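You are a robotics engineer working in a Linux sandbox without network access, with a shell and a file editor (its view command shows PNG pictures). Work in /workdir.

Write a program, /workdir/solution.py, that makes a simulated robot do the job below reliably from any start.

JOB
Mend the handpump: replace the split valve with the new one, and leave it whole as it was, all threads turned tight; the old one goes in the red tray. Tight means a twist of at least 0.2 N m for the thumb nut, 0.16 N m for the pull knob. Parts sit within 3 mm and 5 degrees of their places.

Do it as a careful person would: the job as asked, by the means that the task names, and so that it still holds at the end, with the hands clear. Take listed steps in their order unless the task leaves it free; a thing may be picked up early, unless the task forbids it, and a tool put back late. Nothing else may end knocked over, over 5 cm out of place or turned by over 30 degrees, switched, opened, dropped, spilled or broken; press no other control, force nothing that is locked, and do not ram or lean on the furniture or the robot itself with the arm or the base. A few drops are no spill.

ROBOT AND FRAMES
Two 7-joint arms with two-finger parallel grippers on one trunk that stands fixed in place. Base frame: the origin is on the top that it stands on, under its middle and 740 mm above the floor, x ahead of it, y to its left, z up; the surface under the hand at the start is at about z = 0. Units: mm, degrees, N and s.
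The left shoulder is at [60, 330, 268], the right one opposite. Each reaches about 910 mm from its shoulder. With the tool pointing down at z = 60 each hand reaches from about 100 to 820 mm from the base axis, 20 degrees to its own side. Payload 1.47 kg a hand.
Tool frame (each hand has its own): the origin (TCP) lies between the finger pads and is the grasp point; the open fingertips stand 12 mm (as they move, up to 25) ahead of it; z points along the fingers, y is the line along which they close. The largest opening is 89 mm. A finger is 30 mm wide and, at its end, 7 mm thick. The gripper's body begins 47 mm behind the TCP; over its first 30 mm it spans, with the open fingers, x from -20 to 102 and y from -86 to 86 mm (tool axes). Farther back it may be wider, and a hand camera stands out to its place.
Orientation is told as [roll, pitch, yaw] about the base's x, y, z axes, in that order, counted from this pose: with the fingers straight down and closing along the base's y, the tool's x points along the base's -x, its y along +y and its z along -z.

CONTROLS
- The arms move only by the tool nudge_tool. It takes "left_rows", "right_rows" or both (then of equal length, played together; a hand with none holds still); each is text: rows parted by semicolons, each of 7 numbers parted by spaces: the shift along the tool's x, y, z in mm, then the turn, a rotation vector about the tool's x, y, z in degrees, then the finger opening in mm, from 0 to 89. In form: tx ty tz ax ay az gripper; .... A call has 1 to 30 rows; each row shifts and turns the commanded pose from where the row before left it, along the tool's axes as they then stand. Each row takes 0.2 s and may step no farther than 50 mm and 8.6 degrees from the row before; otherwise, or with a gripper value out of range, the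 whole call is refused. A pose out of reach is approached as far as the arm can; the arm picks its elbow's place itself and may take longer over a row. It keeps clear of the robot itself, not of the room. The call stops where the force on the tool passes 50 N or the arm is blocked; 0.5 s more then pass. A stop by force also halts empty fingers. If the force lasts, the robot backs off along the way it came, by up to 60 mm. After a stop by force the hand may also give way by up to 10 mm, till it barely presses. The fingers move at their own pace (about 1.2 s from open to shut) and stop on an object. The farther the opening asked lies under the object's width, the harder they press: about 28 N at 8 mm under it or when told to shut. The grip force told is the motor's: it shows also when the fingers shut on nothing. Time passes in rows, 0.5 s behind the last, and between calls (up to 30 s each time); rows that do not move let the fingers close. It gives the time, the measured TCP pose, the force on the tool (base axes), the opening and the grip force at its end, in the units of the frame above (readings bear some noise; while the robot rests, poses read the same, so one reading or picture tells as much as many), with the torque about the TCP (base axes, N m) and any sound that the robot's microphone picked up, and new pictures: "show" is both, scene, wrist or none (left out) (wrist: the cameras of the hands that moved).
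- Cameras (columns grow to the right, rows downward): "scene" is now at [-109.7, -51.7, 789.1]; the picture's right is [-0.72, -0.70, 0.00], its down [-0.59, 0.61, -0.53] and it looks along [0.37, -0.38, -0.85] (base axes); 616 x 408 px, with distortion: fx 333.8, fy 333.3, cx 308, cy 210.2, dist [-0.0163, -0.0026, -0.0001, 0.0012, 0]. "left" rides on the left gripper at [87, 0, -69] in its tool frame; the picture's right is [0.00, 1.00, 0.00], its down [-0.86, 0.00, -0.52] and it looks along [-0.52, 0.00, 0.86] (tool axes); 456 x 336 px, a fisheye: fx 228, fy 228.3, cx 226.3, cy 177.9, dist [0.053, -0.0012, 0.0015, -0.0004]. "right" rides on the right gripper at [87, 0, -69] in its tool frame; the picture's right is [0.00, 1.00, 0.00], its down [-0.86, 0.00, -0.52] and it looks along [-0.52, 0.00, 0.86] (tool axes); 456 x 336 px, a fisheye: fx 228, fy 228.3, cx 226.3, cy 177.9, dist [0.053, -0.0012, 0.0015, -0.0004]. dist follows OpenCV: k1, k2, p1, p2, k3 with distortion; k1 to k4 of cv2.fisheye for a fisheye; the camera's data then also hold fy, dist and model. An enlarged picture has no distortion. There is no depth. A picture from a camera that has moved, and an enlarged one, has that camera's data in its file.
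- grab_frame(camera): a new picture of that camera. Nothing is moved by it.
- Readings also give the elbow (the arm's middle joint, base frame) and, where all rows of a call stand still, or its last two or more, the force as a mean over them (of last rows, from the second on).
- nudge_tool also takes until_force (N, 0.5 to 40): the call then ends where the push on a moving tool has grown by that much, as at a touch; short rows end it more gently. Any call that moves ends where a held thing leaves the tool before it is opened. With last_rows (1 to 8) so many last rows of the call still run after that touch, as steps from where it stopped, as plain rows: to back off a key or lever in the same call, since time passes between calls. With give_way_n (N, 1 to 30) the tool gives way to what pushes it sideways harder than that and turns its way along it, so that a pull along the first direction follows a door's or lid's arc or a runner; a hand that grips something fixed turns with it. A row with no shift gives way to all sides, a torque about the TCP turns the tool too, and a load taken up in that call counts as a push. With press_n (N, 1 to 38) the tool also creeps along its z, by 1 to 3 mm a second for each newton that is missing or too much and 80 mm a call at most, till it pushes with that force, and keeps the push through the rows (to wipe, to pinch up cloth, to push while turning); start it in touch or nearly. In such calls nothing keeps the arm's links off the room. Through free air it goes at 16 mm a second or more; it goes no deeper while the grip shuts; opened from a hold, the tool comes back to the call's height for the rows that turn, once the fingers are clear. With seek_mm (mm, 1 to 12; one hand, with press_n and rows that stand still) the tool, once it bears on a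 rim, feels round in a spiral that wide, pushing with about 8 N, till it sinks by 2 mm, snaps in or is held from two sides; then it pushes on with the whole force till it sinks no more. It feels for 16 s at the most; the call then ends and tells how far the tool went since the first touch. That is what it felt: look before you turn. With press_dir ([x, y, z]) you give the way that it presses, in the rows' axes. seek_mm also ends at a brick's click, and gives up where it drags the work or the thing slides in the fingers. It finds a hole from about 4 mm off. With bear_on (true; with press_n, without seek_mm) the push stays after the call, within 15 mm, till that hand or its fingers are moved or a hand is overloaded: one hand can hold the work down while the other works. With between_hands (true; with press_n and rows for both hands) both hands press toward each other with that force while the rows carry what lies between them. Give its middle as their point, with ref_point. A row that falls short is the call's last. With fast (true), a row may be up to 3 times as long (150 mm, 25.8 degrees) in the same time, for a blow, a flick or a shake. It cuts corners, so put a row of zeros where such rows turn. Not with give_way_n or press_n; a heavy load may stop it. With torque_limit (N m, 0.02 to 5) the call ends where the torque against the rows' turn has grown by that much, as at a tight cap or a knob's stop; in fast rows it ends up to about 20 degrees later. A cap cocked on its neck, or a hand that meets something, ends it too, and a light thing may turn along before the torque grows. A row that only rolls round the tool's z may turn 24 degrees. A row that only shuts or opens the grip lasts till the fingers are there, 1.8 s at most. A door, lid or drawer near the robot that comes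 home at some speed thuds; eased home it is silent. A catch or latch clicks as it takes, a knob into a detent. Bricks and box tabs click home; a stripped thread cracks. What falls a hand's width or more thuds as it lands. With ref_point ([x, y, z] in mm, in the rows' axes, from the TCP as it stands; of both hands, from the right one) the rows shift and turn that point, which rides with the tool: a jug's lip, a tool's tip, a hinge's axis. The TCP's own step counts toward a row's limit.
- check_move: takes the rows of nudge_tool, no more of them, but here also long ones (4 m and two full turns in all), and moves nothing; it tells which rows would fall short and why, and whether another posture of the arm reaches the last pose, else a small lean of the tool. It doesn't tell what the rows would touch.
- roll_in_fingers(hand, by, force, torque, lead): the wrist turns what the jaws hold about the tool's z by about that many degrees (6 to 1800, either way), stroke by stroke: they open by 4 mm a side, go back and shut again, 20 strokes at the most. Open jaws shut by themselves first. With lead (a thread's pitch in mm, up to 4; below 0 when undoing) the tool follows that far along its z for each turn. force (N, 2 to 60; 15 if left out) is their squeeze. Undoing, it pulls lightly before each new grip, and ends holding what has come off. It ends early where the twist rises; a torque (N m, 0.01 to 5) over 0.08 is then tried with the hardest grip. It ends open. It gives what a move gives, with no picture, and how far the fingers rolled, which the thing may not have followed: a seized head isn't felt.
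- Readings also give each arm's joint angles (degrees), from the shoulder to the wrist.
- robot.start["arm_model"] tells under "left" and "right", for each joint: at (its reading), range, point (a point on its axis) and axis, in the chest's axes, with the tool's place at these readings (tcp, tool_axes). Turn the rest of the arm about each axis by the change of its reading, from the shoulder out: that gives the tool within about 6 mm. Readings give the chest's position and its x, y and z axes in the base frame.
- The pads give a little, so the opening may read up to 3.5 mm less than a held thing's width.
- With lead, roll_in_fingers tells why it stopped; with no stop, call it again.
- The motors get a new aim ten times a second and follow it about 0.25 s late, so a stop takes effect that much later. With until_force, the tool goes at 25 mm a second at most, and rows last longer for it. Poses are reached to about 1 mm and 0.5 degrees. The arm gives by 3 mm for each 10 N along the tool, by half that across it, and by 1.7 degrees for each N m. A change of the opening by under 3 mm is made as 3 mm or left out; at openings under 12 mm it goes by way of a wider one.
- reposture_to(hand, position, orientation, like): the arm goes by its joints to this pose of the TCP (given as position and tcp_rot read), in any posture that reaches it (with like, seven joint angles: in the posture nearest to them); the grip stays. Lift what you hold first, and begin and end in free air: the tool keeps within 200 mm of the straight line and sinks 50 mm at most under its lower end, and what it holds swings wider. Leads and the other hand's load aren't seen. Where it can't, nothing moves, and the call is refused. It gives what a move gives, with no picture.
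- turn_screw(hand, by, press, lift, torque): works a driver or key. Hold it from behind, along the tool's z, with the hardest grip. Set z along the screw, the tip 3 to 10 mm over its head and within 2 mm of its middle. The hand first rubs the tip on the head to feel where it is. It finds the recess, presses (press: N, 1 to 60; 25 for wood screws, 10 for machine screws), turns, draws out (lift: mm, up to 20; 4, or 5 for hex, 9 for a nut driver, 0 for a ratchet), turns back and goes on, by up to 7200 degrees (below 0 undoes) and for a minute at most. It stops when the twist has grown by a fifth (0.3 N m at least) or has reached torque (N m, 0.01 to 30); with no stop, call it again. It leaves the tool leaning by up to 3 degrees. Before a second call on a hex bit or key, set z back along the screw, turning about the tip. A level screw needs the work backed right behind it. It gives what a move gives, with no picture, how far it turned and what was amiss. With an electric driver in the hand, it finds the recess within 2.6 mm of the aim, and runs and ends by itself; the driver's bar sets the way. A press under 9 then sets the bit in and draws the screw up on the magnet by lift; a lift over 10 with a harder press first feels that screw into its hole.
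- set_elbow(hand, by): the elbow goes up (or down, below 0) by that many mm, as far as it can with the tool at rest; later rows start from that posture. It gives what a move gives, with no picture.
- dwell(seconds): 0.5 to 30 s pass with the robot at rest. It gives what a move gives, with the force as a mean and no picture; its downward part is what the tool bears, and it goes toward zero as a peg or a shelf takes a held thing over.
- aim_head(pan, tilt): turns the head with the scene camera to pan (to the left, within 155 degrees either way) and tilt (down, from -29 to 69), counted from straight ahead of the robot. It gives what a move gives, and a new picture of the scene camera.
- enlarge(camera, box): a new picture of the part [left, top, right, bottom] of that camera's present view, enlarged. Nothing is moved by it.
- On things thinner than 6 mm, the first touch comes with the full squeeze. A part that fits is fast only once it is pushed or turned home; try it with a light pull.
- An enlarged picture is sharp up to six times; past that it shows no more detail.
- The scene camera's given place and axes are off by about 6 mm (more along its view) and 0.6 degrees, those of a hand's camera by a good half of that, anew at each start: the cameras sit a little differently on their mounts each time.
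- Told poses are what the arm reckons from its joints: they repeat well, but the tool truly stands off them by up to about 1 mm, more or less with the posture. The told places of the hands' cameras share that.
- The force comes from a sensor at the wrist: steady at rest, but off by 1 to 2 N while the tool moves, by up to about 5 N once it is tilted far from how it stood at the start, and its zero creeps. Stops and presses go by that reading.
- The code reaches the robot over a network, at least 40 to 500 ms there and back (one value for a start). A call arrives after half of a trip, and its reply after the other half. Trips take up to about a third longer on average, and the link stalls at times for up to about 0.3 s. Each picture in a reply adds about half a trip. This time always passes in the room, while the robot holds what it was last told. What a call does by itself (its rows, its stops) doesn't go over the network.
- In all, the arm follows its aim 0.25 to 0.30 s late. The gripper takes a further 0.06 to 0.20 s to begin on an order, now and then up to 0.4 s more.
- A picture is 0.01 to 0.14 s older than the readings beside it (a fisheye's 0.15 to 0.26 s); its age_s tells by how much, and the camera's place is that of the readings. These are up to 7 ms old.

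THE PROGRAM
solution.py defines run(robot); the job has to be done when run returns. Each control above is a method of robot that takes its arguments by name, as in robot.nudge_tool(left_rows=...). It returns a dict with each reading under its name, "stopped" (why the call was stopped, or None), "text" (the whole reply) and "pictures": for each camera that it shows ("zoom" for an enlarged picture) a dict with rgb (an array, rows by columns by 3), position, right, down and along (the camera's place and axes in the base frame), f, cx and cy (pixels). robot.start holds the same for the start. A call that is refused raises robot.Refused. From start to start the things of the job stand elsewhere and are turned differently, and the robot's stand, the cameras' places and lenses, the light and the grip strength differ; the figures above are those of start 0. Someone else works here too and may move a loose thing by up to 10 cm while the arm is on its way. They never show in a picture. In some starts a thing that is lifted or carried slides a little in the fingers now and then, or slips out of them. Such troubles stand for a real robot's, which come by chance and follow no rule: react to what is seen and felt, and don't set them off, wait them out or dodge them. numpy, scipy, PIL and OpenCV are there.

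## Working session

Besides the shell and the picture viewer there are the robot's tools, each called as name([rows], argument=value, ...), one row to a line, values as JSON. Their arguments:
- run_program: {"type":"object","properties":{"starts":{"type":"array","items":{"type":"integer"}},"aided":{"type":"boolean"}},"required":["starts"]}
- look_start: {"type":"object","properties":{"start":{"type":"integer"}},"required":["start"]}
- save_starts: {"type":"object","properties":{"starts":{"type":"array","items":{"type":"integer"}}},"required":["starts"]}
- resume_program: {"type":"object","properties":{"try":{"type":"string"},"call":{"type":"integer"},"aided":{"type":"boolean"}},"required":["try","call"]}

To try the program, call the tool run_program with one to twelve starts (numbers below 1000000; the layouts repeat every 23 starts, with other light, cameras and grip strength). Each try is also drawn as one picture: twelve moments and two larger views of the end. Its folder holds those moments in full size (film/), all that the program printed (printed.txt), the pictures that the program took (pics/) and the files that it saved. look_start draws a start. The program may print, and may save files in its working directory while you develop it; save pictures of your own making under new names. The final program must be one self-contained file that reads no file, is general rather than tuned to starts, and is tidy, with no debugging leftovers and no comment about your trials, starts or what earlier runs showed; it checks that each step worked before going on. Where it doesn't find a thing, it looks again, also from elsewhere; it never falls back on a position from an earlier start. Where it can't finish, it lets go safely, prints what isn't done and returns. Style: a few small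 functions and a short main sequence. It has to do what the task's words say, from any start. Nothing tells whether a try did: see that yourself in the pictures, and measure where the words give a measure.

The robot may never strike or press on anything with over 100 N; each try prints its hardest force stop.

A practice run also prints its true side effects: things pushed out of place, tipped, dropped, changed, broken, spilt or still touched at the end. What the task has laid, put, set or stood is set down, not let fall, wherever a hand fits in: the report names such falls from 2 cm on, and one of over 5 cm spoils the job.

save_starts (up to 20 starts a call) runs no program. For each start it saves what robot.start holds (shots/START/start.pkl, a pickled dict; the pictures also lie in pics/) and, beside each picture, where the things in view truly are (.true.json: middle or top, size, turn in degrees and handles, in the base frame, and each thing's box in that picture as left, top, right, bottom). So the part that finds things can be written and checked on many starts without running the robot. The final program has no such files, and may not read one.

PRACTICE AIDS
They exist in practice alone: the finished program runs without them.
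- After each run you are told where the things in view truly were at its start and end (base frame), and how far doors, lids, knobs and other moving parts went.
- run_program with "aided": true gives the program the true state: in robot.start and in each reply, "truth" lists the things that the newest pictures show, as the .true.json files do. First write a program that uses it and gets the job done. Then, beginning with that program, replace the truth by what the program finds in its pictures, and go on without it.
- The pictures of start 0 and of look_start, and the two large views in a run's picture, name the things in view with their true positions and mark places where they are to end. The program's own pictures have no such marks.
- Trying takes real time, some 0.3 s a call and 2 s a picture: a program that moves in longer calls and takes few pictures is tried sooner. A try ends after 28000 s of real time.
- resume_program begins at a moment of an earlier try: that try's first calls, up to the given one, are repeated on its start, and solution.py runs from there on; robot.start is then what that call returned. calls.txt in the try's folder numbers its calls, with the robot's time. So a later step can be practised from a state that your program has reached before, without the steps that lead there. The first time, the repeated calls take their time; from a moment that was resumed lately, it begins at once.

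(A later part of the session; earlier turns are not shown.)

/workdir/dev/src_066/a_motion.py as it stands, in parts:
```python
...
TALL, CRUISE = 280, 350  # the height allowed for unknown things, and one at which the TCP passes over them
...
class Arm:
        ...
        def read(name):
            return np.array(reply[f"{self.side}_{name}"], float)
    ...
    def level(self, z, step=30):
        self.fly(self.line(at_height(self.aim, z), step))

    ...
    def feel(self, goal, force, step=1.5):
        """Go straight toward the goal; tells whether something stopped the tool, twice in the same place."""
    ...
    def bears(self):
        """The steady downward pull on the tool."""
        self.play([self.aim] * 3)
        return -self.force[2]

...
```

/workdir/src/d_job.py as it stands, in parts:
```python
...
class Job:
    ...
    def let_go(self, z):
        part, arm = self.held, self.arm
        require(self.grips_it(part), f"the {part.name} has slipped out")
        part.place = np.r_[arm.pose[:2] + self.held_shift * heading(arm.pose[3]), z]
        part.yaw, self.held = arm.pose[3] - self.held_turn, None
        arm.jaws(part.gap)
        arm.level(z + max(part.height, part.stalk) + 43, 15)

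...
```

```bash
cd /workdir; ls; cat src/d_job.py
```

```text
dev
lg.sh
lib_show.py
mk.sh
mk2.sh
mont.py
pics
runs
shots
solution.py
src
src_old1
start0
t1.py
view


# ---------------------------------------------------------------- the job

class Job:
    def __init__(self, robot):
        self.robot, self.arms = robot, [Arm(robot, side) for side in ("left", "right")]
        self.nuts, self.head, self.barrel, self.old_valve, self.new_valve = new_parts()
        self.pump, self.tray = Thing("pump", 60, ROD_TOP), Thing("tray", 70, 24)
        self.kept_free = Thing("berth for the head", 60, 0)
        self.views, self.false_leads = [], []
        self.arm = self.worker = self.helper = None
        self.held, self.held_shift, self.held_turn, self.held_tilt = None, 0, 0, 0

    # ---- getting about

    def route(self, goal, *beyond):
        """A level way to over the goal, as low as leaves room: straight round, or turning the hand out in front."""
        arm = self.arm
        front = [arm.facing(arm.base + (330, 0), arm.aim[2], arm.wrist_angle(pose)) for pose in (arm.aim, goal)]
        for stops in ([], front):
            way = np.vstack([arm.aim, arm.arc([*stops, at_height(goal, arm.aim[2])], 35)])
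            for z in np.arange(max(min(arm.aim[2], CRUISE), goal[2]), 490, 10):
                way[:, 2] = z
                if self.bench.room(way, arm.base, self.held).min() > 14:
                    break
            if arm.reaches([*way[:-1:len(way) // 25 + 1], way[-1], goal, *beyond]):
                return way
        return None

    def travel(self, goal):
        """Go up as far as the way needs, across, and gently down to the pose."""
        arm, way = self.arm, self.route(goal)
        require(way is not None, "the arm finds no way there")
        if abs(arm.joints[2]) > 25 and way[0, 2] > arm.aim[2]:
            arm.level(way[0, 2])
            arm.raise_elbow()
        arm.fly([*arm.line(way[0], 30), *way[1:]])
        close = apart(goal, arm.base)
        if close < 230 and goal[2] < 150 or close < 165 and arm.joints[2] > 5:
            arm.tuck_elbow()
        elif abs(arm.joints[2]) > 25:
            arm.raise_elbow()
        require(way[0, 2] < goal[2] + 1 or not arm.feel(goal, 6, 10), "something is in the hand's way")

    def rate(self, poses, sweep=0, room=None):
        """Poses are better the more room they leave and the less they wind the wrist or fold the arm."""
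        if room is None:
            beneath = [thing for thing in self.bench.things if apart(thing.place, poses[0]) < thing.radius]
            room = self.bench.room(poses, self.arm.base, self.held, beneath)
        wrist, fold = abs(self.arm.wrist_angle(poses)) + sweep, np.maximum(135 - self.arm.stretch(poses), 0)
        scores = np.minimum(room, 35) - 0.08 * wrist - 3 * np.maximum(wrist - 135, 0) - fold
        return np.where(fold > np.where(poses[:, 4] < 0, 42, 20), -np.inf, scores)

    def choose(self, poses, scores):
        """The best of the poses that the arm can reach from above."""
        for _ in range(40):
            pose = poses[np.argmax(scores)]
            if scores.max() > -np.inf and self.route(pose) is not None:
                return pose
            scores = np.where((abs(poses - pose) < (18, 18, 18, 10, 3)).all(1), -np.inf, scores)
        raise Trouble("the arm cannot reach the place")

    def hover(self, place, z, wrist=None, back=0):
        """Bring the hand over a place, or so far back from it; higher up where it has no room."""
        place = self.arm.drawn_out(place)
        poses = np.array([self.arm.facing(place, z + up, angle) for up in (0, 50, 100, 150) for angle in range(-120, 121, 20)])
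        poses[:, :2] += back * heading(poses[:, 3])
        room = self.bench.room(poses, self.arm.base, self.held)
        wish = 0.6 * (poses[:, 2] - z) + (0 if wrist is None else abs(self.arm.wrist_angle(poses) - wrist))
        self.travel(self.choose(poses, self.rate(poses, room=room) - wish - 200 * (room < 5)))

    def rest(self, arm):
        """Swing an arm out to its side; the left one only as far as its shoulder, which then bulges forward, stays clear."""
        angles = np.linspace(bearing(arm.pose[:2] - arm.base), 90 * np.sign(arm.base[1]), 12)
        clear = (self.bench.at(self.bench.to_tall, arm.base + 100 * heading(angles - 90)) > 75) | (arm.side == "right")
        arm.swing_out(360, angles[max(np.argmin(np.r_[clear, False]) - 1, 0)])
        arm.raise_elbow()

    def use(self, arm):
        if arm is not self.arm:
            self.rest(self.arm)
            self.arm = arm

    # ---- looking

    def look_round(self):
        """Pictures of the whole table, from other places on each call. The left arm's shoulder needs room to swing out."""
        radius = 420 - len(self.views) % 30 * 4
        self.arms[1].swing_out(radius, -15)
        for arm, angles in zip(self.arms, ((-50, -20), (55, 20, -15, -50, -90))):
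            for angle in angles:
                arm.swing_out(radius, angle)
                if angle in (angles[0], angles[-1]):
                    arm.raise_elbow()
                self.views.append(tinted(arm.frame(), arm.cast))
        cast = colour_cast(self.robot.start["pictures"]["scene"])
        self.views += [tinted(self.robot.aim_head(pan=pan, tilt=64)["pictures"]["scene"], cast) for pan in (55, -55, 0)]

    def survey(self):
        """Map the table, pick the arm that has the most room, and measure the pump and the new valve with it."""
        self.look_round()
        bench = self.bench = Bench(self.views[-20:])
        self.pump.place, self.pump.yaw = bench.find(greenness, (165, 88))
        self.tray.place, self.tray.yaw = bench.find(redness, TRAY)
        posts = [(0, 0), *(arm.base for arm in self.arms)]
        ruled_out = [(place, 65) for place in (self.pump.place, *posts)] + [(place, 40) for place in self.false_leads[-2:]]
        self.new_valve.place = bench.find_valve(self.pump.place, ruled_out)
        bench.things = [self.pump, self.tray, self.new_valve]
        bench.mark_tall(zip((self.pump.place, self.tray.place, self.new_valve.place, *posts), (110, 90, 45, 100, 100, 100)))
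        self.worker, self.helper = sorted(self.arms, key=lambda arm: min(apart(it.place, arm.base) for it in bench.things))
        self.arm = self.worker
        self.rest(self.helper)
        self.measure_pump()
        if not self.finds(self.new_valve):
            self.false_leads.append(self.new_valve.place)
            raise Trouble("the new valve is not seen")
        self.kept_free.place = np.r_[self.berth(self.head, 0)[:2], 0]
        bench.things.append(self.kept_free)

    def measure_pump(self):
        arm = self.arm
        arm.mount, views = np.zeros(6), []
        for wrist in (-100, 0, 100):
            self.hover(self.pump.place, 270, wrist)
            views.append(arm.close_up(self.pump.place + (0, 0, 160), 85))
        pump, arm.mount = fit_pump(views, np.r_[self.pump.place[:2], self.pump.yaw])
        pump[2] = spout_side([remounted(view, arm.mount) for view in views], pump)
        self.set_seats(pump)
        for part in (*self.nuts, self.head, self.barrel, self.old_valve, self.new_valve):
            self.check_grips(part)
        for part in (*self.nuts, self.head, self.barrel, self.old_valve):
            part.place = np.r_[part.seat[:2], NUT_HOME if part in self.nuts else part.seat[2]]
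            part.yaw, part.untouched = pump[2], True
            self.bench.things.append(part)

    def set_seats(self, pump):
        self.pump.place, self.pump.yaw = np.r_[pump[:2], 0], pump[2]
        for part, along, z in ((self.nuts[0], ROD_SPAN, THREAD_START), (self.nuts[1], -ROD_SPAN, THREAD_START),
                               (self.head, 0, 43), (self.barrel, 0, 28), (self.old_valve, 0, 24), (self.new_valve, 0, 24)):
            part.seat = np.r_[on_pump(pump, along), z]

    def trust_feel(self):
        """The fingers have felt where the rods stand; that corrects the pump's place and what the camera sees."""
        first, second = (nut.seat[:2] for nut in self.nuts)
        self.arm.bias[:2] += (first + second) / 2 - self.pump.place[:2]
        self.set_seats(np.r_[(first + second) / 2, bearing(first - second)])

    def check_grips(self, part):
        """Keep those ways to hold the part in the pump that the arm reaches with room to spare, the best first."""
        for grips, part.tilt, part.sweep in part.ways:
            poses, sweep = part.poses(part.seat, self.pump.yaw + np.array(grips), part.tilt), part.sweep * TURN
            scores = self.rate(poses, part.sweep)
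            good = [i for i in np.argsort(-scores)
                    if scores[i] > -np.inf and self.route(poses[i], poses[i] + sweep, poses[i] - sweep) is not None]
            if good:
                part.grips = [grips[i] for i in good if scores[i] > scores[good[0]] - 12]
                return
        raise Trouble(f"the arm cannot reach the {part.name}")

    def seat_pose(self, part, z):
        """The best pose to hold the part in the pump, with its foot at this height."""
        return part.poses(np.r_[part.seat[:2], z], self.pump.yaw + part.grips[0], part.tilt)

    def sights(self, part, place):
        """Look for a part at a place from close by, and note just where it is if it is there."""
        with suppress(Trouble):
            if not part.upright and apart(place, part.seat) < 30:
                place = part.seat
                self.travel(self.seat_pose(part, place[2] + 70))
            else:
                require(self.bench.at(self.bench.to_tall, place[None]) > 15, "something tall stands there")
                require(apart(place, self.arm.other_base) > SHUNNED, "the other arm is in the way")
                self.hover(place, place[2] + part.hold + 70)
            view = self.arm.close_up(place + (0, 0, part.rings[0][1]), part.rings[0][0] + 22)
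            found, score = fit_part(view, place, part)
            if score > part.likeness and not (part.inverted and score < fit_part(view, place, part.inverted)[1] + 0.04):
                part.place = np.r_[found, place[2]]
                if part is self.new_valve:
                    part.yaw = valve_yaw(view, part.place)
                return True
        return False

    def other_parts(self, part):
        return [thing for thing in self.bench.things if isinstance(thing, Part) and thing is not part]

    def guesses(self, part):
        """Where to look for a part: where it was, then where wider views from several sides show its like."""
        last, pump = part.place, np.r_[self.pump.place[:2], self.pump.yaw]
        tried = [thing.place + (0, 0, z) for thing in self.other_parts(part) for z in (0, thing.height, thing.rings[0][1])]
        tried += [np.r_[on_pump(pump, *bolt), 14] for bolt in FOOT_BOLTS]
        yield last
        for wrist in (0, 100, -100):
            with suppress(Trouble):
                self.hover(last, 340, wrist)
                view = self.arm.close_up(np.r_[last[:2], part.rings[0][1]], 170)
                place, score = find_rings(view, last, part.rings, 150, 1.2, tried)
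                if score > 0.6 * part.likeness:
                    tried.append(np.r_[place, part.rings[0][1]])
                    yield np.r_[place, 0]

    def finds(self, part):
        return any(self.sights(part, place) for place in self.guesses(part))

    def locate(self, thing, colour, size, back=0):
        """Look for an oblong thing by its colour, round where it was, till it is seen from above; gives that view."""
        for wrist in (None, None, 90, None, -90, None):
            self.hover(thing.place, 260, wrist, back)
            view = self.arm.close_up(thing.place, 1.6 * max(size))
            xs, ys = np.add.outer(thing.place[:2], np.arange(-50, 51) * max(size) / 30)
            likeness = np.nan_to_num(colour(sample(view, view["tint"], plane(xs, ys, 20))))
            place, yaw, contrast = find_patch(likeness, xs, ys, size)
            near = apart(place, thing.place) < 5 + max(size) / 8
            if contrast > 0.25:
                thing.place, thing.yaw = np.r_[place, 0], yaw
                if near:
                    return view
        raise Trouble(f"the {thing.name} is not seen")

    # ---- taking and leaving parts

    def grips_it(self, part):
        return abs(self.arm.width - part.width) < 3.5

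    def take(self, part):
        self.use(self.worker)
        self.arm.jaws(part.gap + 12)
        if not part.untouched and not self.finds(part):
            self.recover(part)
        part.untouched = False
        self.pick_up(part)

    def pick_up(self, part):
        in_pump = not part.upright and apart(part.place, part.seat) < 8
        if in_pump and part in self.nuts:
            self.unscrew(part)
        elif in_pump:
            self.grasp(part, self.seat_pose(part, part.seat[2]), part.gap)
        else:
            if apart(part.place, self.arm.base) < CRAMPED:
                self.arm.jaws(89)  # open fingers are shorter, and pass on both sides of the arm's base
            self.grasp(part, self.grip_pose(part), max(part.gap + 12, self.arm.grip))
        self.hold(part, part.seat if in_pump else part.place)
        if part is self.head:
            self.lift_head(in_pump)
        else:
            self.arm.rise(15, 4)

    def grip_pose(self, part):
        """How to take a part from the table: as it goes into the pump, if that is possible."""
        all_round = bearing(part.place[:2] - self.arm.base) + np.arange(5, 360, 20)
        yaws = np.r_[part.yaw + np.array(part.grips), [] if part.upright else all_round]
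        poses = np.vstack([part.poses(part.place, yaws, tilt) for tilt in {part.tilt, 0, LEAN, STEEP}])
        awkward = (poses[:, 4] != part.tilt) | (np.arange(len(poses)) % len(yaws) >= len(part.grips))
        cost = 25 * awkward + 0.3 * abs(poses[:, 4] - part.tilt) + 20 * (poses[:, 4] == STEEP)
        return self.choose(poses, self.rate(poses) - cost)

    def grasp(self, part, pose, opening):
        """Come down round the part and grip it. A nut that the fingers snag on is next tried from another side."""
        arm = self.arm
        arm.jaws(opening)
        self.travel(pose + 30 * UP)
        arm.centre(pose + 30 * UP)
        arm.tare()
        arm.feel(pose, 6, 4)
        if arm.pose[2] > pose[2] + 8:
            part.yaw += 50 * (part in self.nuts)
            raise Trouble(f"the fingers hit something at the {part.name}")
        arm.jaws(part.width - 10)

    def hold(self, part, place):
        """Note how the part at this place sits in the fingers."""
        require(self.grips_it(part), f"the fingers missed the {part.name}")
        pose = self.arm.pose
        self.held, self.held_turn, self.held_tilt = part, pose[3] - part.yaw, pose[4]
        self.held_shift = (place[:2] - pose[:2]) @ heading(pose[3])

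    def recover(self, part):
        """Search the whole table for a lost part. What is not there, but was lost at the pump, is felt for in its seat."""
        self.look_round()
< truncated lines 297-323 >
    def stand_up(self, pose):
        """Lower the tipped part till it rests on its rim, and let it settle."""
        arm, part = self.arm, self.held
        self.travel(pose + 30 * UP)
        require(arm.feel(pose - 22 * UP, 3), f"the {part.name} does not touch down")
        self.held, part.upright.place = None, np.r_[arm.pose[:2], 0]
        arm.jaws(part.gap + 12)
        arm.fly(arm.line(arm.aim + np.r_[50 * heading(pose[3]), 100, 0, 0], 20))

    def lift_head(self, in_pump):
        """The head, the gasket and the guide plate come along on the plunger; a head that stays on the table is let go."""
        arm, taken, empty = self.arm, self.arm.aim.copy(), self.arm.bears()
        arm.level(CRUISE if in_pump else 185, 5)
        hangs = arm.bears() - empty > 4.5
        if not hangs and not in_pump:
            arm.feel(taken, 4)
            self.let_go(0)
        require(hangs, "the head does not hang from the fingers")

    def let_go(self, z):
        part, arm = self.held, self.arm
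        require(self.grips_it(part), f"the {part.name} has slipped out")
        part.place = np.r_[arm.pose[:2] + self.held_shift * heading(arm.pose[3]), z]
        part.yaw, self.held = arm.pose[3] - self.held_turn, None
        arm.jaws(part.gap)
        arm.level(z + max(part.height, part.stalk) + 43, 15)

    def set_down(self, pose):
        """Lower the held part till it rests; the long knob may have slid a good way in the fingers."""
        self.travel(pose + (35 if self.held is self.head else 15) * UP)
        require(self.arm.feel(pose - 12 * UP, 4), f"the {self.held.name} does not touch down")
        self.let_go(0)

    def berth(self, part, tilt):
        """A pose that stands the part on bare wood and leaves room for the work to come."""
        bench, arm = self.bench, self.arm
        spots = bench.cells[::3, ::3][bench.to_edge[::3, ::3] > min(part.radius, 35) + 22]
        spots = spots[(spots[:, 0] > 80) & (apart(spots, (0, 0)) > part.radius + 150)]
        for user in (arm, self.worker):
            spots = spots[(abs(apart(spots, user.base) - 410) < 195) & (apart(spots, user.other_base) > SHUNNED + 10)]
        yaws = [self.pump.yaw + part.grips[0]] if part is self.head else range(0, 360, 30)
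        poses = np.vstack([part.poses(spots, yaw, tilt) for yaw in yaws])
        room = bench.room(poses, arm.base, part, [self.kept_free if part is self.head else part.upright])
        regrip = wrap(part.grips[0] - self.held_turn) if part is self.new_valve else 0
        if regrip:
            room = np.minimum(room, bench.room(poses + regrip * TURN + (part.tilt - tilt) * TILT, arm.base, part))
        require((room > 8).any(), f"there is no room for the {part.name}")
        crowding = sum(np.maximum(part.radius + (115 if part.height > 30 else 80) - apart(poses, thing.place), 0)
                       for thing in (self.pump, self.tray, self.new_valve) if thing is not part)
        crowding += sum(weight * np.maximum(gap - apart(arm.wrist_place(poses), post), 0)
                        for post, gap, weight in ((arm.base, 250, 1), (arm.other_base, 350, 0.5), ((0, 0), 170, 2)))
        scores = self.rate(poses + regrip / 2 * TURN, abs(regrip) / 2, room) - 0.6 * crowding - 0.05 * apart(poses, arm.pose)
        return self.choose(poses[room > 8], (scores + 0.4 * np.minimum(bench.at(bench.to_edge, poses), 80))[room > 8])

    def park(self, part):
        pose = self.berth(part, min(self.held_tilt + part.tip, 66))
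        try:
            (self.stand_up if part.tip else self.set_down)(pose)
        except Trouble:
            if self.grips_it(part):
                self.bench.things.append(Thing("something in the way", 40, 30, np.r_[pose[:2], 0]))
            raise

    def discard(self, part):
        """Lay the held part in the tray, off its middle or with the hand leaning if that is easier to reach."""
        self.locate(self.tray, redness, TRAY)
        tray = np.r_[self.tray.place[:2], self.tray.yaw]
        spots = np.array([np.r_[on_pump(tray, along, across), 4] for along in (0, -20, 20) for across in (0, -9, 9)])
        poses = np.vstack([part.poses(spots, yaw, tilt) for yaw in range(0, 360, 20) for tilt in {self.held_tilt, LEAN}])
        awkward = 2 * np.maximum(SHUNNED + 5 - apart(poses, self.arm.other_base), 0) + abs(poses[:, 4] - self.held_tilt)
        self.set_down(self.choose(poses, self.rate(poses) - 0.5 * apart(poses, tray) - awkward))
        self.locate(self.tray, redness, TRAY)
        require(apart(part.place, self.tray.place) < 40, f"the {part.name} is not in the tray")

    # ---- putting the pump together

    def insert(self, part, force=8):
        """Lower the held part to its seat, feeling round for it if need be."""
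        arm, grips = self.arm, np.array(part.grips)
        grip = grips[np.argmin(abs(wrap(grips - self.held_turn)))]
        if abs(wrap(grip - self.held_turn)) < 5:
            grip = self.held_turn
        require(grip == self.held_turn or part is not self.new_valve, "the valve is held the wrong way round")
        require(abs(self.held_shift) < 4 and self.held_tilt == part.tilt, f"the {part.name} is held askew")
        pose = part.poses(part.seat, self.pump.yaw + grip, part.tilt)
        pose[:2] -= self.held_shift * heading(pose[3])
        self.travel(pose + 20 * UP)
        arm.centre(pose + 20 * UP)
        require(arm.feel(pose - 5 * UP, force), f"the {part.name} finds no seat")
        if arm.pose[2] > pose[2] + 1.8:
            arm.seek()
        require(abs(arm.pose[2] - pose[2]) < 3, f"the {part.name} does not go to its seat")
        self.let_go(part.seat[2])

    def fit_valve(self, valve):
        self.insert(valve)
        require(self.finds(valve), "the valve is not seen")
        require(apart(valve.place, valve.seat) < 2.5 and abs(wrap(valve.yaw - self.pump.yaw)) < 3, "the valve sits askew")

    def thread_head(self, head):
        """Hang the head over the rods by what its holes show and lower it; tells whether the rods went through."""
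        arm = self.arm
        arm.level(345, 5)
        for _ in range(3):
            weight, ears = arm.bears(), arm.pose[:3] + (0, 0, EAR_TOP - head.hold)
            guess = np.r_[ears[:2], arm.pose[3] - self.held_turn]
            seen = np.mean([ear_holes(arm.close_up(ears, 75), guess, ears[2]) for _ in range(2)], 0)
            self.held_turn, error = arm.pose[3] - seen[2], np.r_[head.seat[:2] - seen[:2], 0, wrap(self.pump.yaw - seen[2]), 0]
            arm.centre(arm.pose + error)
            if np.linalg.norm(error) < 1.2:
                break
        upper, lower = at_height(arm.pose, 310), np.r_[0.65 * arm.pose[:2] + 0.35 * head.seat[:2], 275, arm.pose[3:]]
        return all(not arm.feel(goal, 3) and arm.bears() > weight - 2 for goal in (upper, lower))

    def fit_head(self, head):
        """Lower the head onto the barrel, push the plunger down upright, and try the knob's thread."""
        arm, home = self.arm, head.seat[2] + head.hold
        self.travel(np.r_[head.seat[:2], 345, self.pump.yaw + self.held_turn, self.held_tilt])
        require(any(self.thread_head(head) for _ in range(4)), "the head catches on the rods")
        arm.feel(at_height(arm.aim, home + HEAD_RISE - 5), 4)
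        require(arm.pose[2] < home + HEAD_RISE + 6, "the head does not sit on the barrel")
        axis = head.seat[:2] - self.held_shift * heading(arm.pose[3])
        arm.centre(np.r_[axis, arm.pose[2:]])
        arm.feel(at_height(arm.aim, home), 12)
        require(arm.pose[2] < home + 8, "the plunger does not go down")
        unwound, tight = arm.aim.copy(), self.wind(KNOB_TWIST, 60)
        arm.play([arm.aim + min(wrap(unwound[3] - arm.aim[3]), 8) * TURN])
        self.let_go(head.seat[2])
        require(tight, "the knob does not get tight")

    def gauge(self, nut):
        """Feel the nut's height with the fingertips astride its rod; end with the open jaws round it."""
        arm, over = self.arm, self.seat_pose(nut, THREAD_START + 18)
        arm.jaws(nut.gap)
        if apart(arm.pose, over) > 5:
            self.travel(over)
        arm.centre(over)
        arm.jaws(14)
        arm.tare()
        require(arm.feel(over - 20 * UP, 3), f"the {nut.name} is not felt on its rod")
        arm.play([arm.aim - 1.5 * UP] * 2)
        nut.home = nut.home or arm.pose[2]
        nut.place[2] = NUT_HOME + arm.pose[2] - nut.home
        arm.play([arm.aim + 5 * UP] * 2, [14, nut.gap])
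        require(not arm.feel(at_height(over, nut.place[2] + nut.hold), 6, 4), f"the fingers hit something at the {nut.name}")

    def stroke(self, nut, sense, pace=20, limit=None):
        """Regrip the nut and turn it, undoing with sense 1; tells whether the twist rose to the limit."""
        arm, start = self.arm, self.seat_pose(nut, nut.place[2]) - sense * nut.sweep * TURN
        back = start + np.outer(np.linspace(wrap(arm.aim[3] - start[3]), 0, 5), TURN)
        arm.play([arm.aim, arm.aim, *back, start], [arm.grip] + [nut.gap] * 6 + [nut.width - 10])
        self.feel_rod(nut)
        angles = np.arange(2 * nut.sweep, 0, -pace)[::-1]
        options = {"torque_limit": max(limit - arm.twist, 0.1)} if limit else {}
        stopped = arm.play(start + sense * (1.5 * UP + np.outer(angles, TURN + PITCH / 360 * UP)), **options)
        self.feel_rod(nut)
        if not stopped:
            arm.aim[:3] += 0.3 * (arm.pose[:3] - GIVE * arm.force - arm.aim[:3])
        nut.place[2] = np.clip(nut.place[2] + PITCH * wrap(arm.pose[3] - start[3]) / 360, NUT_HOME - 2, THREAD_START)
        return stopped

    def feel_rod(self, nut):
        """Jaws that are shut on a nut have its rod midway between them."""
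        require(self.grips_it(nut), f"the fingers missed the {nut.name}")
        across = heading(self.arm.pose[3] + 90)
        nut.seat[:2] += 0.3 * across * (across @ (self.arm.pose[:2] - nut.seat[:2]))
        nut.place[:2] = nut.seat[:2]

    def unscrew(self, nut):
        self.gauge(nut)
        for _ in range(2000 // nut.sweep):
            self.stroke(nut, 1)
            loose = nut.place[2] > THREAD_START - 1.5 and self.arm.force[2] > -2
            if loose and not self.arm.feel(self.arm.aim + 5 * UP, 5, 1):
                return
        raise Trouble(f"the {nut.name} does not come off")

    def wind(self, twist, most):
        """Turn on clockwise in small steps; tells whether the twist rose to this much."""
        for _ in range(round(most / 2)):
            if self.arm.twist >= twist:
                break
            self.arm.play([self.arm.aim - 2 * TURN] * 2)
        return self.arm.twist >= twist

    def start_nut(self, nut):
        """Screw the nut on till it stands just over the guide plate, which one nut alone would tip."""
        self.insert(nut, 4)
        for _ in range(5):
            self.gauge(nut)
            if nut.place[2] < NUT_HOME + 0.8:
                return
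            for _ in range(int(min(nut.place[2] - NUT_HOME - 0.3, 6) / (PITCH * 2 * nut.sweep / 360))):
                require(not (self.stroke(nut, -1, limit=0.25) and self.wind(0.2, 8)), f"the {nut.name} binds")
        raise Trouble(f"the {nut.name} does not run down")

    def bear_on(self, nut, twist):
        """One stroke toward the twist. Jaws that slide off a corner of the nut bear on its next flat within 45 degrees."""
        stopped = self.stroke(nut, -1, 4, 0.8 * twist + 0.04)
        turned = wrap(self.pump.yaw + nut.grips[0] + nut.sweep - self.arm.aim[3])
        return self.wind(twist, max(8 * stopped, 45 - turned))

    def tighten(self, nut, twist):
        self.gauge(nut)
        tight = any(self.bear_on(nut, twist) for _ in range(400 // nut.sweep))
        self.arm.jaws(nut.gap)
        self.arm.play(self.arm.line(self.seat_pose(nut, nut.place[2]), 15))
        require(tight and abs(nut.place[2] - NUT_HOME) < 2.5, f"the {nut.name} does not get tight in its place")

    # ---- steps and their upsets

    def shift(self, part, put):
        if self.held and (self.held is not part or self.arm is self.helper or put not in (self.park, self.discard)):
            self.park(self.held)
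        if not self.held:
            self.take(part)
        put(part)

    def take_stock(self):
        """A part that has left the fingers is to be looked for below them; an empty hand draws back from the work."""
        part, arm = self.held, self.arm
        if part and not self.grips_it(part):
            part = part.upright or part
            over_seat = apart(arm.pose, part.seat) < 8
            part.place, self.held = np.r_[arm.pose[:2], part.seat[2] * over_seat], None
        if arm and not self.held and arm.aim[2] < TALL:
            arm.jaws(min(arm.width + 10, 89))
            arm.rise(50, 10)

    def manage(self, name, step, *args):
        """Do a step, in up to eight tries."""
        for _ in range(8):
            try:
                self.take_stock()
                step(*args)
                return True
            except (Trouble, self.robot.Refused) as trouble:
                print(f"{name}: {trouble}")
        return False

    def withdraw(self):
        if self.held:
            self.park(self.held)
        if self.arm:
            self.arm.level(max(self.arm.aim[2], 400))

    def lower_here(self):
        """The last resort: lower what is held till it rests on something, and let it go."""
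        if self.held:
            self.arm.feel(at_height(self.arm.aim, self.held.hold - 5), 4, 4)
            self.let_go(self.arm.pose[2] - self.held.hold)


def run(robot):
    job = Job(robot)
    first, second = job.nuts
    steps = [("find the pump, the new valve and the tray", job.survey),
             ("take off the first nut", job.shift, first, job.park),
             ("take off the second nut", job.shift, second, job.park),
             ("note where the rods were felt", job.trust_feel),
             ("lift off the head", job.shift, job.head, job.park),
             ("lift out the barrel", job.shift, job.barrel, job.park),
             ("put the split valve in the tray", job.shift, job.old_valve, job.discard),
             ("put in the new valve", job.shift, job.new_valve, job.fit_valve),
             ("put back the barrel", job.shift, job.barrel, job.insert),
             ("put back the head", job.shift, job.head, job.fit_head),
             ("run down the second nut", job.shift, second, job.start_nut),
             ("run down the first nut", job.shift, first, job.start_nut),
             ("make the first nut snug", job.tighten, first, 0.12),
             ("tighten the second nut", job.tighten, second, NUT_TWIST),
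             ("tighten the first nut", job.tighten, first, NUT_TWIST),
             ("try the second nut again", job.tighten, second, NUT_TWIST)]
    while steps and job.manage(*steps[0]):
        steps.pop(0)
    if not job.manage("clear the hand", job.withdraw):
        job.manage("let go", job.lower_here)
    print("Not done: " + "; ".join(name for name, *_ in steps) if steps else "The pump is mended.")
```

```bash
cd /workdir; cat src/a_motion.py
```

```text
"""Mend the handpump: open it, swap the split valve for the new one, close it and tighten its threads."""
from contextlib import suppress
from dataclasses import dataclass, replace

import cv2
import numpy as np
from scipy import ndimage, optimize, signal
from scipy.spatial.transform import Rotation

# The pump, in mm. Its two tie rods lie on a line through its axis; heights are above the table.
ROD_SPAN, ROD_TOP, PITCH = 52, 166, 1.25
THREAD_START, NUT_HOME = 154.5, 147
HEAD_RISE, EAR_TOP = 46.5, 21
FOOT_BOLTS = [(along, across) for along in (-69, 69) for across in (-31, 31)]
NUT_TWIST, KNOB_TWIST = 0.3, 0.24
TRAY = 120, 96

# A pose of the tool is (x, y, z, yaw, tilt). The tilt is about the line of the jaws; above 0 it lifts the camera's side.
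UP, TURN, TILT = np.eye(5)[2:]
LEAN, STEEP = -15, -24  # tilts that keep the wrist out where the work is close to the arm's base, or right beside it

# The hand as discs: offset toward its camera, along its jaws and toward the arm's base; radius; height over the TCP.
HAND = [(0, 0, 0, 34, -26), (0, 55, 0, 26, 20), (0, -55, 0, 26, 20), (0, 0, 0, 60, 42), (92, 0, 0, 20, 47),
        (-45, 0, 0, 30, 80), (0, 0, 0, 45, 130), (0, 0, 76, 55, 185), (0, 0, 160, 55, 210)]
GIVE = np.array([0.15, 0.15, 0.3])  # mm by which the arm gives for each newton
SHUNNED, CRAMPED = 245, 125  # an arm does not get this close to the other's base, and with difficulty this close to its own
TALL, CRUISE = 280, 350  # the height allowed for unknown things, and one at which the TCP passes over them
XS, YS = np.arange(-300, 750, 4.0), np.arange(-800, 800, 4.0)


class Trouble(Exception):
    """A step did not work."""


def require(condition, complaint):
    if not condition:
        raise Trouble(complaint)


def wrap(angle):
    return (angle + 180) % 360 - 180


def heading(angle):
    return np.stack([np.cos(np.radians(angle)), np.sin(np.radians(angle))], -1)


def bearing(vector):
    return np.degrees(np.arctan2(vector[..., 1], vector[..., 0]))


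def apart(a, b):
    return np.linalg.norm(np.asarray(a)[..., :2] - np.asarray(b)[..., :2], axis=-1)


def at_height(pose, z):
    return np.r_[pose[:2], z, pose[3:]]


def tool_axes(roll, pitch, yaw):
    return Rotation.from_euler("xyz", [roll, pitch, yaw], degrees=True).as_matrix() @ np.diag([-1.0, 1.0, -1.0])


def eased(steps):
    """Fractions of a way of so many steps, with shorter ones at both ends."""
    count = int(np.ceil(steps))
    if count < 2:
        return np.ones(1)
    pace = np.r_[0.35, 0.7, np.ones(count - 2), 0.7, 0.35]
    return np.cumsum(pace) / pace.sum()


# ---------------------------------------------------------------- moving

class Arm:
    """One arm with its hand and the camera on it."""

    def __init__(self, robot, side):
        self.robot, self.side = robot, side
        model = robot.start["arm_model"][side]
        self.base, self.roll_sense = np.array(model["point"][0][:2]), np.sign(model["axis"][6][2])
        self.other_base, self.cast = self.base * (1, -1), colour_cast(robot.start["pictures"][side])
        self.mount, self.bias, self.grip, self.idle_twist = np.zeros(6), np.zeros(3), 89, 0
        self.note(robot.start)
        self.sync()

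    def note(self, reply):
        """Take in the readings. Tilts go in steps of 3 degrees, so that their scatter does not build up."""
        def read(name):
            return np.array(reply[f"{self.side}_{name}"], float)
        self.lean = read("tcp_rot")[:2]
        self.pose = np.r_[read("position"), read("tcp_rot")[2], 3 * round(self.lean[1] / 3)]
        self.force = np.array(reply.get(f"{self.side}_mean force", read("contact_force")), float)
        self.twist, self.width, self.joints = read("ft_torque")[2] - self.idle_twist, float(read("width")), read("joint angles")
        return reply

    def sync(self):
        self.aim, self.aim_lean = self.pose.copy(), self.lean.copy()

    def tare(self):
        """The sensor's zero creeps: what it reads with the hand in free air counts as no twist."""
        self.idle_twist, self.twist = self.idle_twist + self.twist, 0

    def wrist_angle(self, pose):
        """0 where the hand's camera faces away from the arm's base."""
        return wrap(pose[..., 3] - bearing(pose[..., :2] - self.base) - 180)

    def wrist_place(self, pose):
        return pose[..., :2] + 247 * np.sin(np.radians(pose[..., 4:])) * heading(pose[..., 3])

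    def stretch(self, pose):
        """How far the wrist is from the shoulder. Under 115 mm, the elbow would swing down over the table."""
        height = pose[..., 2] + 247 * np.cos(np.radians(pose[..., 4]))
        return np.hypot(apart(self.wrist_place(pose), self.base) - 76, height - 268)

    def facing(self, xy, z, wrist):
        return np.r_[xy[:2], z, bearing(xy[:2] - self.base) + 180 + wrist, 0]

    def drawn_out(self, place):
        """The same place, or one farther out if it is low down and right beside the arm's base."""
        outward = max(CRAMPED - apart(place, self.base), 0) * (place[2] < 100)
        return np.r_[place[:2] + outward * heading(bearing(place[:2] - self.base)), place[2:]]

    def rows(self, poses, grips):
        """The rows that lead the commanded pose through these poses, as a call's argument."""
        rows, place, axes = [], self.aim[:3], tool_axes(*self.aim_lean, self.aim[3])
        for pose, grip in zip(poses, grips):
            goal = tool_axes(0, pose[4], pose[3])
            turn = Rotation.from_matrix(axes.T @ goal).as_rotvec(degrees=True)
            rows.append(" ".join(f"{v:.3f}" for v in (*axes.T @ (pose[:3] - place), *turn, grip)))
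            place, axes = pose[:3], goal
        return {f"{self.side}_rows": "; ".join(rows)}

    def play(self, poses, grips=None, **options):
        """Run through the poses; tells whether a touch or twist asked for in the options ended it."""
        poses = np.array(poses, float)
        grips = np.broadcast_to(self.grip if grips is None else grips, len(poses))
        for i in range(0, len(poses), 30):
            part = poses[i:i + 30]
            reply = self.note(self.robot.nudge_tool(**self.rows(part, grips[i:i + 30]), **options))
            self.aim, self.aim_lean, self.grip = part[-1].copy(), np.r_[0, part[-1, 4]], grips[i:i + 30][-1]
            if reply["stopped"] or "out of reach" in reply["text"] or np.linalg.norm(self.pose[:3] - self.aim[:3]) > 8:
                self.sync()
                why = reply["stopped"] or "out of reach"
                upset = any(words in why for words in ("left the tool", "blocked", "out of reach"))
                require(options and not upset, f"the arm was stopped: {why}")
                return True
        return False

    def line(self, goal, step):
        """Poses along a straight line, which starts and ends gently."""
        change = goal - self.aim
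        change[3] = wrap(change[3])
        return self.aim + np.outer(eased(max(np.linalg.norm(change[:3]) / step, np.hypot(*change[3:]) / 8)), change)

    def arc(self, stops, step):
        """Poses that lead round the arm's base through the stops, the wrist staying within its range."""
        polar = np.array([[apart(pose, self.base), bearing(pose[:2] - self.base), pose[2], self.wrist_angle(pose), pose[4]]
                          for pose in (self.aim, *stops)])
        roll = self.joints[6] * self.roll_sense
        polar[0, 3] = roll + wrap(polar[0, 3] - roll)
        legs = []
        for start, change in zip(polar, np.diff(polar, axis=0)):
            length = np.linalg.norm([change[0], np.radians(change[1]) * (start[0] + max(change[0], 0)), change[2]])
            legs.append(start + np.outer(eased(max(length / step, np.hypot(change[1] + change[3], change[4]) / 8)), change))
        radius, angle, z, wrist, tilt = np.vstack(legs).T
        return np.c_[self.base + radius[:, None] * heading(angle), z, angle + 180 + wrist, tilt]

    def fly(self, poses):
        """Run through free air, where the readings tell how far the commanded pose has drifted."""
        self.play(poses)
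        self.aim[:3] += 0.5 * (self.pose[:3] - self.aim[:3])
        self.aim[3] += 0.5 * wrap(self.pose[3] - self.aim[3])
        self.aim_lean = 0.5 * (self.aim_lean + self.lean)

    def swing_out(self, radius, angle):
        if self.aim[2] < 400:
            self.level(400)
        self.fly(self.arc([self.facing(self.base + radius * heading(angle), 430, 0)], 45))

    def level(self, z, step=30):
        self.fly(self.line(at_height(self.aim, z), step))

    def rise(self, by, step):
        self.fly(self.line(self.drawn_out(self.aim) + by * UP, step))

    def centre(self, goal):
        for _ in range(4):
            self.fly(self.line(goal, 15))
            if apart(self.pose, goal) < 0.35:
                break

    def feel(self, goal, force, step=1.5):
        """Go straight toward the goal; tells whether something stopped the tool, twice in the same place."""
        touch = np.inf
        while self.play(self.line(goal, step), until_force=force):
            if np.linalg.norm(self.pose[:3] - touch) < 0.6:
                return True
            touch = self.pose[:3]
        return False

    def seek(self):
        """Feel round for the hole that the held thing has missed."""
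        self.note(self.robot.nudge_tool(**self.rows([self.aim] * 3, [self.grip] * 3), press_n=8, seek_mm=4))
        self.sync()

    def jaws(self, opening):
        self.play([self.aim] * 2, [self.grip, opening])

    def bears(self):
        """The steady downward pull on the tool."""
        self.play([self.aim] * 3)
        return -self.force[2]

    def raise_elbow(self):
        self.note(self.robot.set_elbow(hand=self.side, by=200))

    def tuck_elbow(self):
        """Close to its base the arm gets low only with the elbow swung to its left."""
        if self.joints[2] > -10:
            like = self.joints + (self.joints[2] + 30) * np.array([0.6, 0, -1, 0, -1, 0, 0.6])
            self.note(self.robot.reposture_to(hand=self.side, position=self.aim[:3].tolist(), like=like.tolist(),
                                              orientation=[0, float(self.aim[4]), float(wrap(self.aim[3]))]))

    def reaches(self, poses):
        return "every row is in reach" in self.robot.check_move(**self.rows(poses, [self.grip] * len(poses)))["text"]

    def frame(self):
        return self.robot.grab_frame(camera=self.side)["pictures"][self.side]

    def close_up(self, point, span):
        """An enlarged picture of what lies within the span round a point."""
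        frame = self.frame()
        pixels = project(frame, point + span * np.c_[heading(np.arange(0, 360, 45)), np.zeros(8)])
        box = np.clip(np.r_[pixels.min(0), pixels.max(0)], 0, frame["rgb"].shape[1::-1] * 2)
        zoom = self.robot.enlarge(camera=self.side, box=box.astype(int).tolist())["pictures"]["zoom"]
        return remounted(tinted(zoom, self.cast), self.mount, self.bias)
```

```bash
cd /workdir; python3 - <<'E'
p='src/d_job.py'
s=open(p).read()
old='''        arm, taken, empty = self.arm, self.arm.aim.copy(), self.arm.bears()
        arm.level(CRUISE if in_pump else 185, 5)
        hangs = arm.bears() - empty > 4.5
        if not hangs and not in_pump:
            arm.feel(taken, 4)
            self.let_go(0)
'''
new='''        arm, empty = self.arm, self.arm.bears()
        arm.level(CRUISE if in_pump else 185, 5)
        hangs = arm.bears() - empty > 4.5
        if not hangs and not in_pump:
            self.let_go(0)
'''
assert old in s
open(p,'w').write(s.replace(old,new))
E
for f in a_motion b_camera c_bench d_job; do diff dev/src_066/$f.py src/$f.py; done; sed -n 292,326p src/d_job.py; cd dev; timeout 500 python3 mock.py 2>&1 | tail -30; awk 'length>128' ../src/*.py
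```

```text
142,143c142,145
<     for place in taken:
<         total[apart(plane(xs, ys, 0), place) < 20] = 0
---
>     for point in taken:
>         sight = point - view["position"]
>         in_line = view["position"] + sight * (rings[0][1] - view["position"][2]) / sight[2]
>         total[apart(plane(xs, ys, 0), in_line) < 20] = 0
190c190,191
<         tried = [thing.place for thing in self.other_parts(part)] + [on_pump(pump, *bolt) for bolt in FOOT_BOLTS]
---
>         tried = [thing.place + (0, 0, z) for thing in self.other_parts(part) for z in (0, thing.height, thing.rings[0][1])]
>         tried += [np.r_[on_pump(pump, *bolt), 14] for bolt in FOOT_BOLTS]
198c199
<                     tried.append(place)
---
>                     tried.append(np.r_[place, part.rings[0][1]])
318,321c319,325
<         """The head, the gasket and the guide plate come along on the plunger."""
<         empty = self.arm.bears()
<         self.arm.level(CRUISE if in_pump else 185, 5)
<         require(self.arm.bears() - empty > 4.5, "the head does not hang on the plunger")
---
>         """The head, the gasket and the guide plate come along on the plunger; a head that stays on the table is let go."""
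>         arm, empty = self.arm, self.arm.bears()
>         arm.level(CRUISE if in_pump else 185, 5)
>         hangs = arm.bears() - empty > 4.5
>         if not hangs and not in_pump:
>             self.let_go(0)
>         require(hangs, "the head does not hang from the fingers")
332c336,337
<         self.travel(pose + 15 * UP)
---
>         """Lower the held part till it rests; the long knob may have slid a good way in the fingers."""
>         self.travel(pose + (35 if self.held is self.head else 15) * UP)

    def fetch(self, part, place):
        """Bring a stray part within the working arm's reach, and a quarter turn nearer to upright if it has tipped."""
        if apart(place, self.helper.base) <= SHUNNED:
            self.use(self.helper)
        stray = next((form for form in (part, part.inverted) if form and self.sights(form, place)), part.fallen)
        require(stray, f"the {part.name} is not seen")
        if stray is part.fallen:
            stray.place = place
            view = self.locate(stray, brassiness, stray.size, 75)
            stray.yaw = hub_side(view, stray.place, stray.yaw)
        part.place = stray.place
        self.false_leads.pop()
        if stray is not part or self.arm is self.helper:
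            self.pick_up(stray)
            self.park(stray)

    def stand_up(self, pose):
        """Lower the tipped part till it rests on its rim, and let it settle."""
        arm, part = self.arm, self.held
        self.travel(pose + 30 * UP)
        require(arm.feel(pose - 22 * UP, 3), f"the {part.name} does not touch down")
        self.held, part.upright.place = None, np.r_[arm.pose[:2], 0]
        arm.jaws(part.gap + 12)
        arm.fly(arm.line(arm.aim + np.r_[50 * heading(pose[3]), 100, 0, 0], 20))

    def lift_head(self, in_pump):
        """The head, the gasket and the guide plate come along on the plunger; a head that stays on the table is let go."""
        arm, empty = self.arm, self.arm.bears()
        arm.level(CRUISE if in_pump else 185, 5)
        hangs = arm.bears() - empty > 4.5
        if not hangs and not in_pump:
            self.let_go(0)
        require(hangs, "the head does not hang from the fingers")

The pump is mended.
485 {'first thumb nut': 147.0, 'second thumb nut': 147.0}
```

```bash
cd /workdir; cat src/*.py > solution.py; cp -r src dev/src_069; cp solution.py dev/solution_069.py; python3 -c "import ast;ast.parse(open('solution.py').read());print('ok')"; wc solution.py; grep -n "open(\|pickle\|truth" solution.py; sed -n 140,150p src/b_camera.py; grep -n "def find_rings" -A22 src/*.py
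```

```text
ok
 1165  7412 60998 solution.py
        total += signal.fftconvolve(edges, ring * np.exp(-2j * np.angle(offset)) / ring.sum(), "valid").real
    xs, ys = np.add.outer(guess[:2], np.arange(-steps, steps + 1) * cell)
    for point in taken:
        sight = point - view["position"]
        in_line = view["position"] + sight * (rings[0][1] - view["position"][2]) / sight[2]
        total[apart(plane(xs, ys, 0), in_line) < 20] = 0
    return peak(total / len(rings), xs, ys)


def fit_part(view, place, part):
    """Just where a part stands near this place, and how like it the thing there looks."""
src/b_camera.py:129:def find_rings(view, guess, rings, reach, cell, taken=()):
src/b_camera.py-130-    """Where level circles (radius, height and, if off the axis, x and y) best fit the view's edges, and how well (0 to 1)."""
src/b_camera.py-131-    steps, total = int(reach / cell), 0
src/b_camera.py-132-    for radius, z, *offset in rings:
src/b_camera.py-133-        rim = int(radius / cell) + 3
src/b_camera.py-134-        xs, ys = np.add.outer(guess[:2] + (offset or 0), np.arange(-steps - rim, steps + rim + 1) * cell)
src/b_camera.py-135-        patch = sample(view, view["tint"], plane(xs, ys, z))
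src/b_camera.py-136-        along_x, along_y = np.nan_to_num(np.gradient(cv2.GaussianBlur(patch * (1.5, 1.5, 1), (0, 0), 1), axis=(0, 1)))
src/b_camera.py-137-        edges = ((along_x + 1j * along_y) ** 2).sum(-1) / ((along_x ** 2 + along_y ** 2).sum(-1) + 0.04 ** 2)
src/b_camera.py-138-        offset = np.add.outer(np.arange(-rim, rim + 1), 1j * np.arange(-rim, rim + 1))
src/b_camera.py-139-        ring = np.exp(-0.5 * ((abs(offset) - radius / cell) / 0.8) ** 2)
src/b_camera.py-140-        total += signal.fftconvolve(edges, ring * np.exp(-2j * np.angle(offset)) / ring.sum(), "valid").real
src/b_camera.py-141-    xs, ys = np.add.outer(guess[:2], np.arange(-steps, steps + 1) * cell)
src/b_camera.py-142-    for point in taken:
src/b_camera.py-143-        sight = point - view["position"]
src/b_camera.py-144-        in_line = view["position"] + sight * (rings[0][1] - view["position"][2]) / sight[2]
src/b_camera.py-145-        total[apart(plane(xs, ys, 0), in_line) < 20] = 0
src/b_camera.py-146-    return peak(total / len(rings), xs, ys)
src/b_camera.py-147-
src/b_camera.py-148-
src/b_camera.py-149-def fit_part(view, place, part):
src/b_camera.py-150-    """Just where a part stands near this place, and how like it the thing there looks."""
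src/b_camera.py-151-    return find_rings(view, place, [(radius, place[2] + z) for radius, z in part.rings], 12, 0.4)
```

```bash
cd /workdir; grep -n "find_rings(" src/*.py; sed -n 284,293p src/d_job.py; grep -n "def find_valve" -A22 src/c_bench.py
```

```text
src/b_camera.py:129:def find_rings(view, guess, rings, reach, cell, taken=()):
src/b_camera.py:151:    return find_rings(view, place, [(radius, place[2] + z) for radius, z in part.rings], 12, 0.4)
src/b_camera.py:182:                place, score = find_rings(true_view, on_pump(fit, along, across), rings, reach, 0.4)
src/b_camera.py:213:    fits = [find_rings(view, guess, [(5.25, z + up, *ear) for ear in ears for up in (0, 36.5)], 12, 1) for ears in pairs]
src/b_camera.py:215:    (first, second), scores = zip(*(find_rings(view, fits[best][0] + ear, [(5.25, z)], 3.5, 0.3) for ear in pairs[best]))
src/d_job.py:197:                place, score = find_rings(view, last, part.rings, 150, 1.2, tried)
        if place is None:
            require(apart(part.place, self.pump.place) < 90, f"the {part.name} is not seen")
            part.place = part.seat.copy()
            return
        self.false_leads.append(place)
        self.fetch(part, place)
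        self.use(self.worker)
        require(self.finds(part), f"the {part.name} is not seen")

    def fetch(self, part, place):
84:    def find_valve(self, pump, ruled_out):
85-        """The likeliest place of the new valve: a disc that is yellower and lighter than the table on all its sides."""
86-        red, blue, bright = np.moveaxis(self.colours, -1, 0)
87-        ring = np.uint8(abs(np.hypot(*np.mgrid[-10:11, -10:11]) - 9.5) < 0.5)
88-        scores = np.min([cv2.GaussianBlur(image, (0, 0), 2.7) - cv2.dilate(cv2.GaussianBlur(image, (0, 0), 1.2), ring)
89-                         for image in (-blue - abs(red), bright - blue - abs(red))], 0)
90-        scores *= self.near_wood(46) * np.exp(-(apart(self.cells, pump + (100, 0, 0)) / 500) ** 2)
91-        for place, radius in ruled_out:
92-            scores[apart(self.cells, place) < radius] = 0
93-        return np.r_[peak(scores, XS, YS)[0], 0]
94-
95-    def find_brass(self, views, ruled_out):
96-        """The likeliest place where brass has come to lie since the map was made, if any."""
97-        scores = brass_map(views) * self.near_wood(60) * (self.to_tall > 15) * (ndimage.maximum_filter(self.brass, 7) < 0.12)
98-        for place, radius in ruled_out:
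99-            scores[apart(self.cells, place) < radius] = 0
100-        place, score = peak(ndimage.gaussian_filter(scores, 1), XS, YS)
101-        return np.r_[place, 0] if score > 0.14 else None
102-
103-    def mark_tall(self, known):
104-        unknown = self.top & ~self.bare
105-        for place, radius in known:
106-            unknown &= apart(self.cells, place) > radius
```

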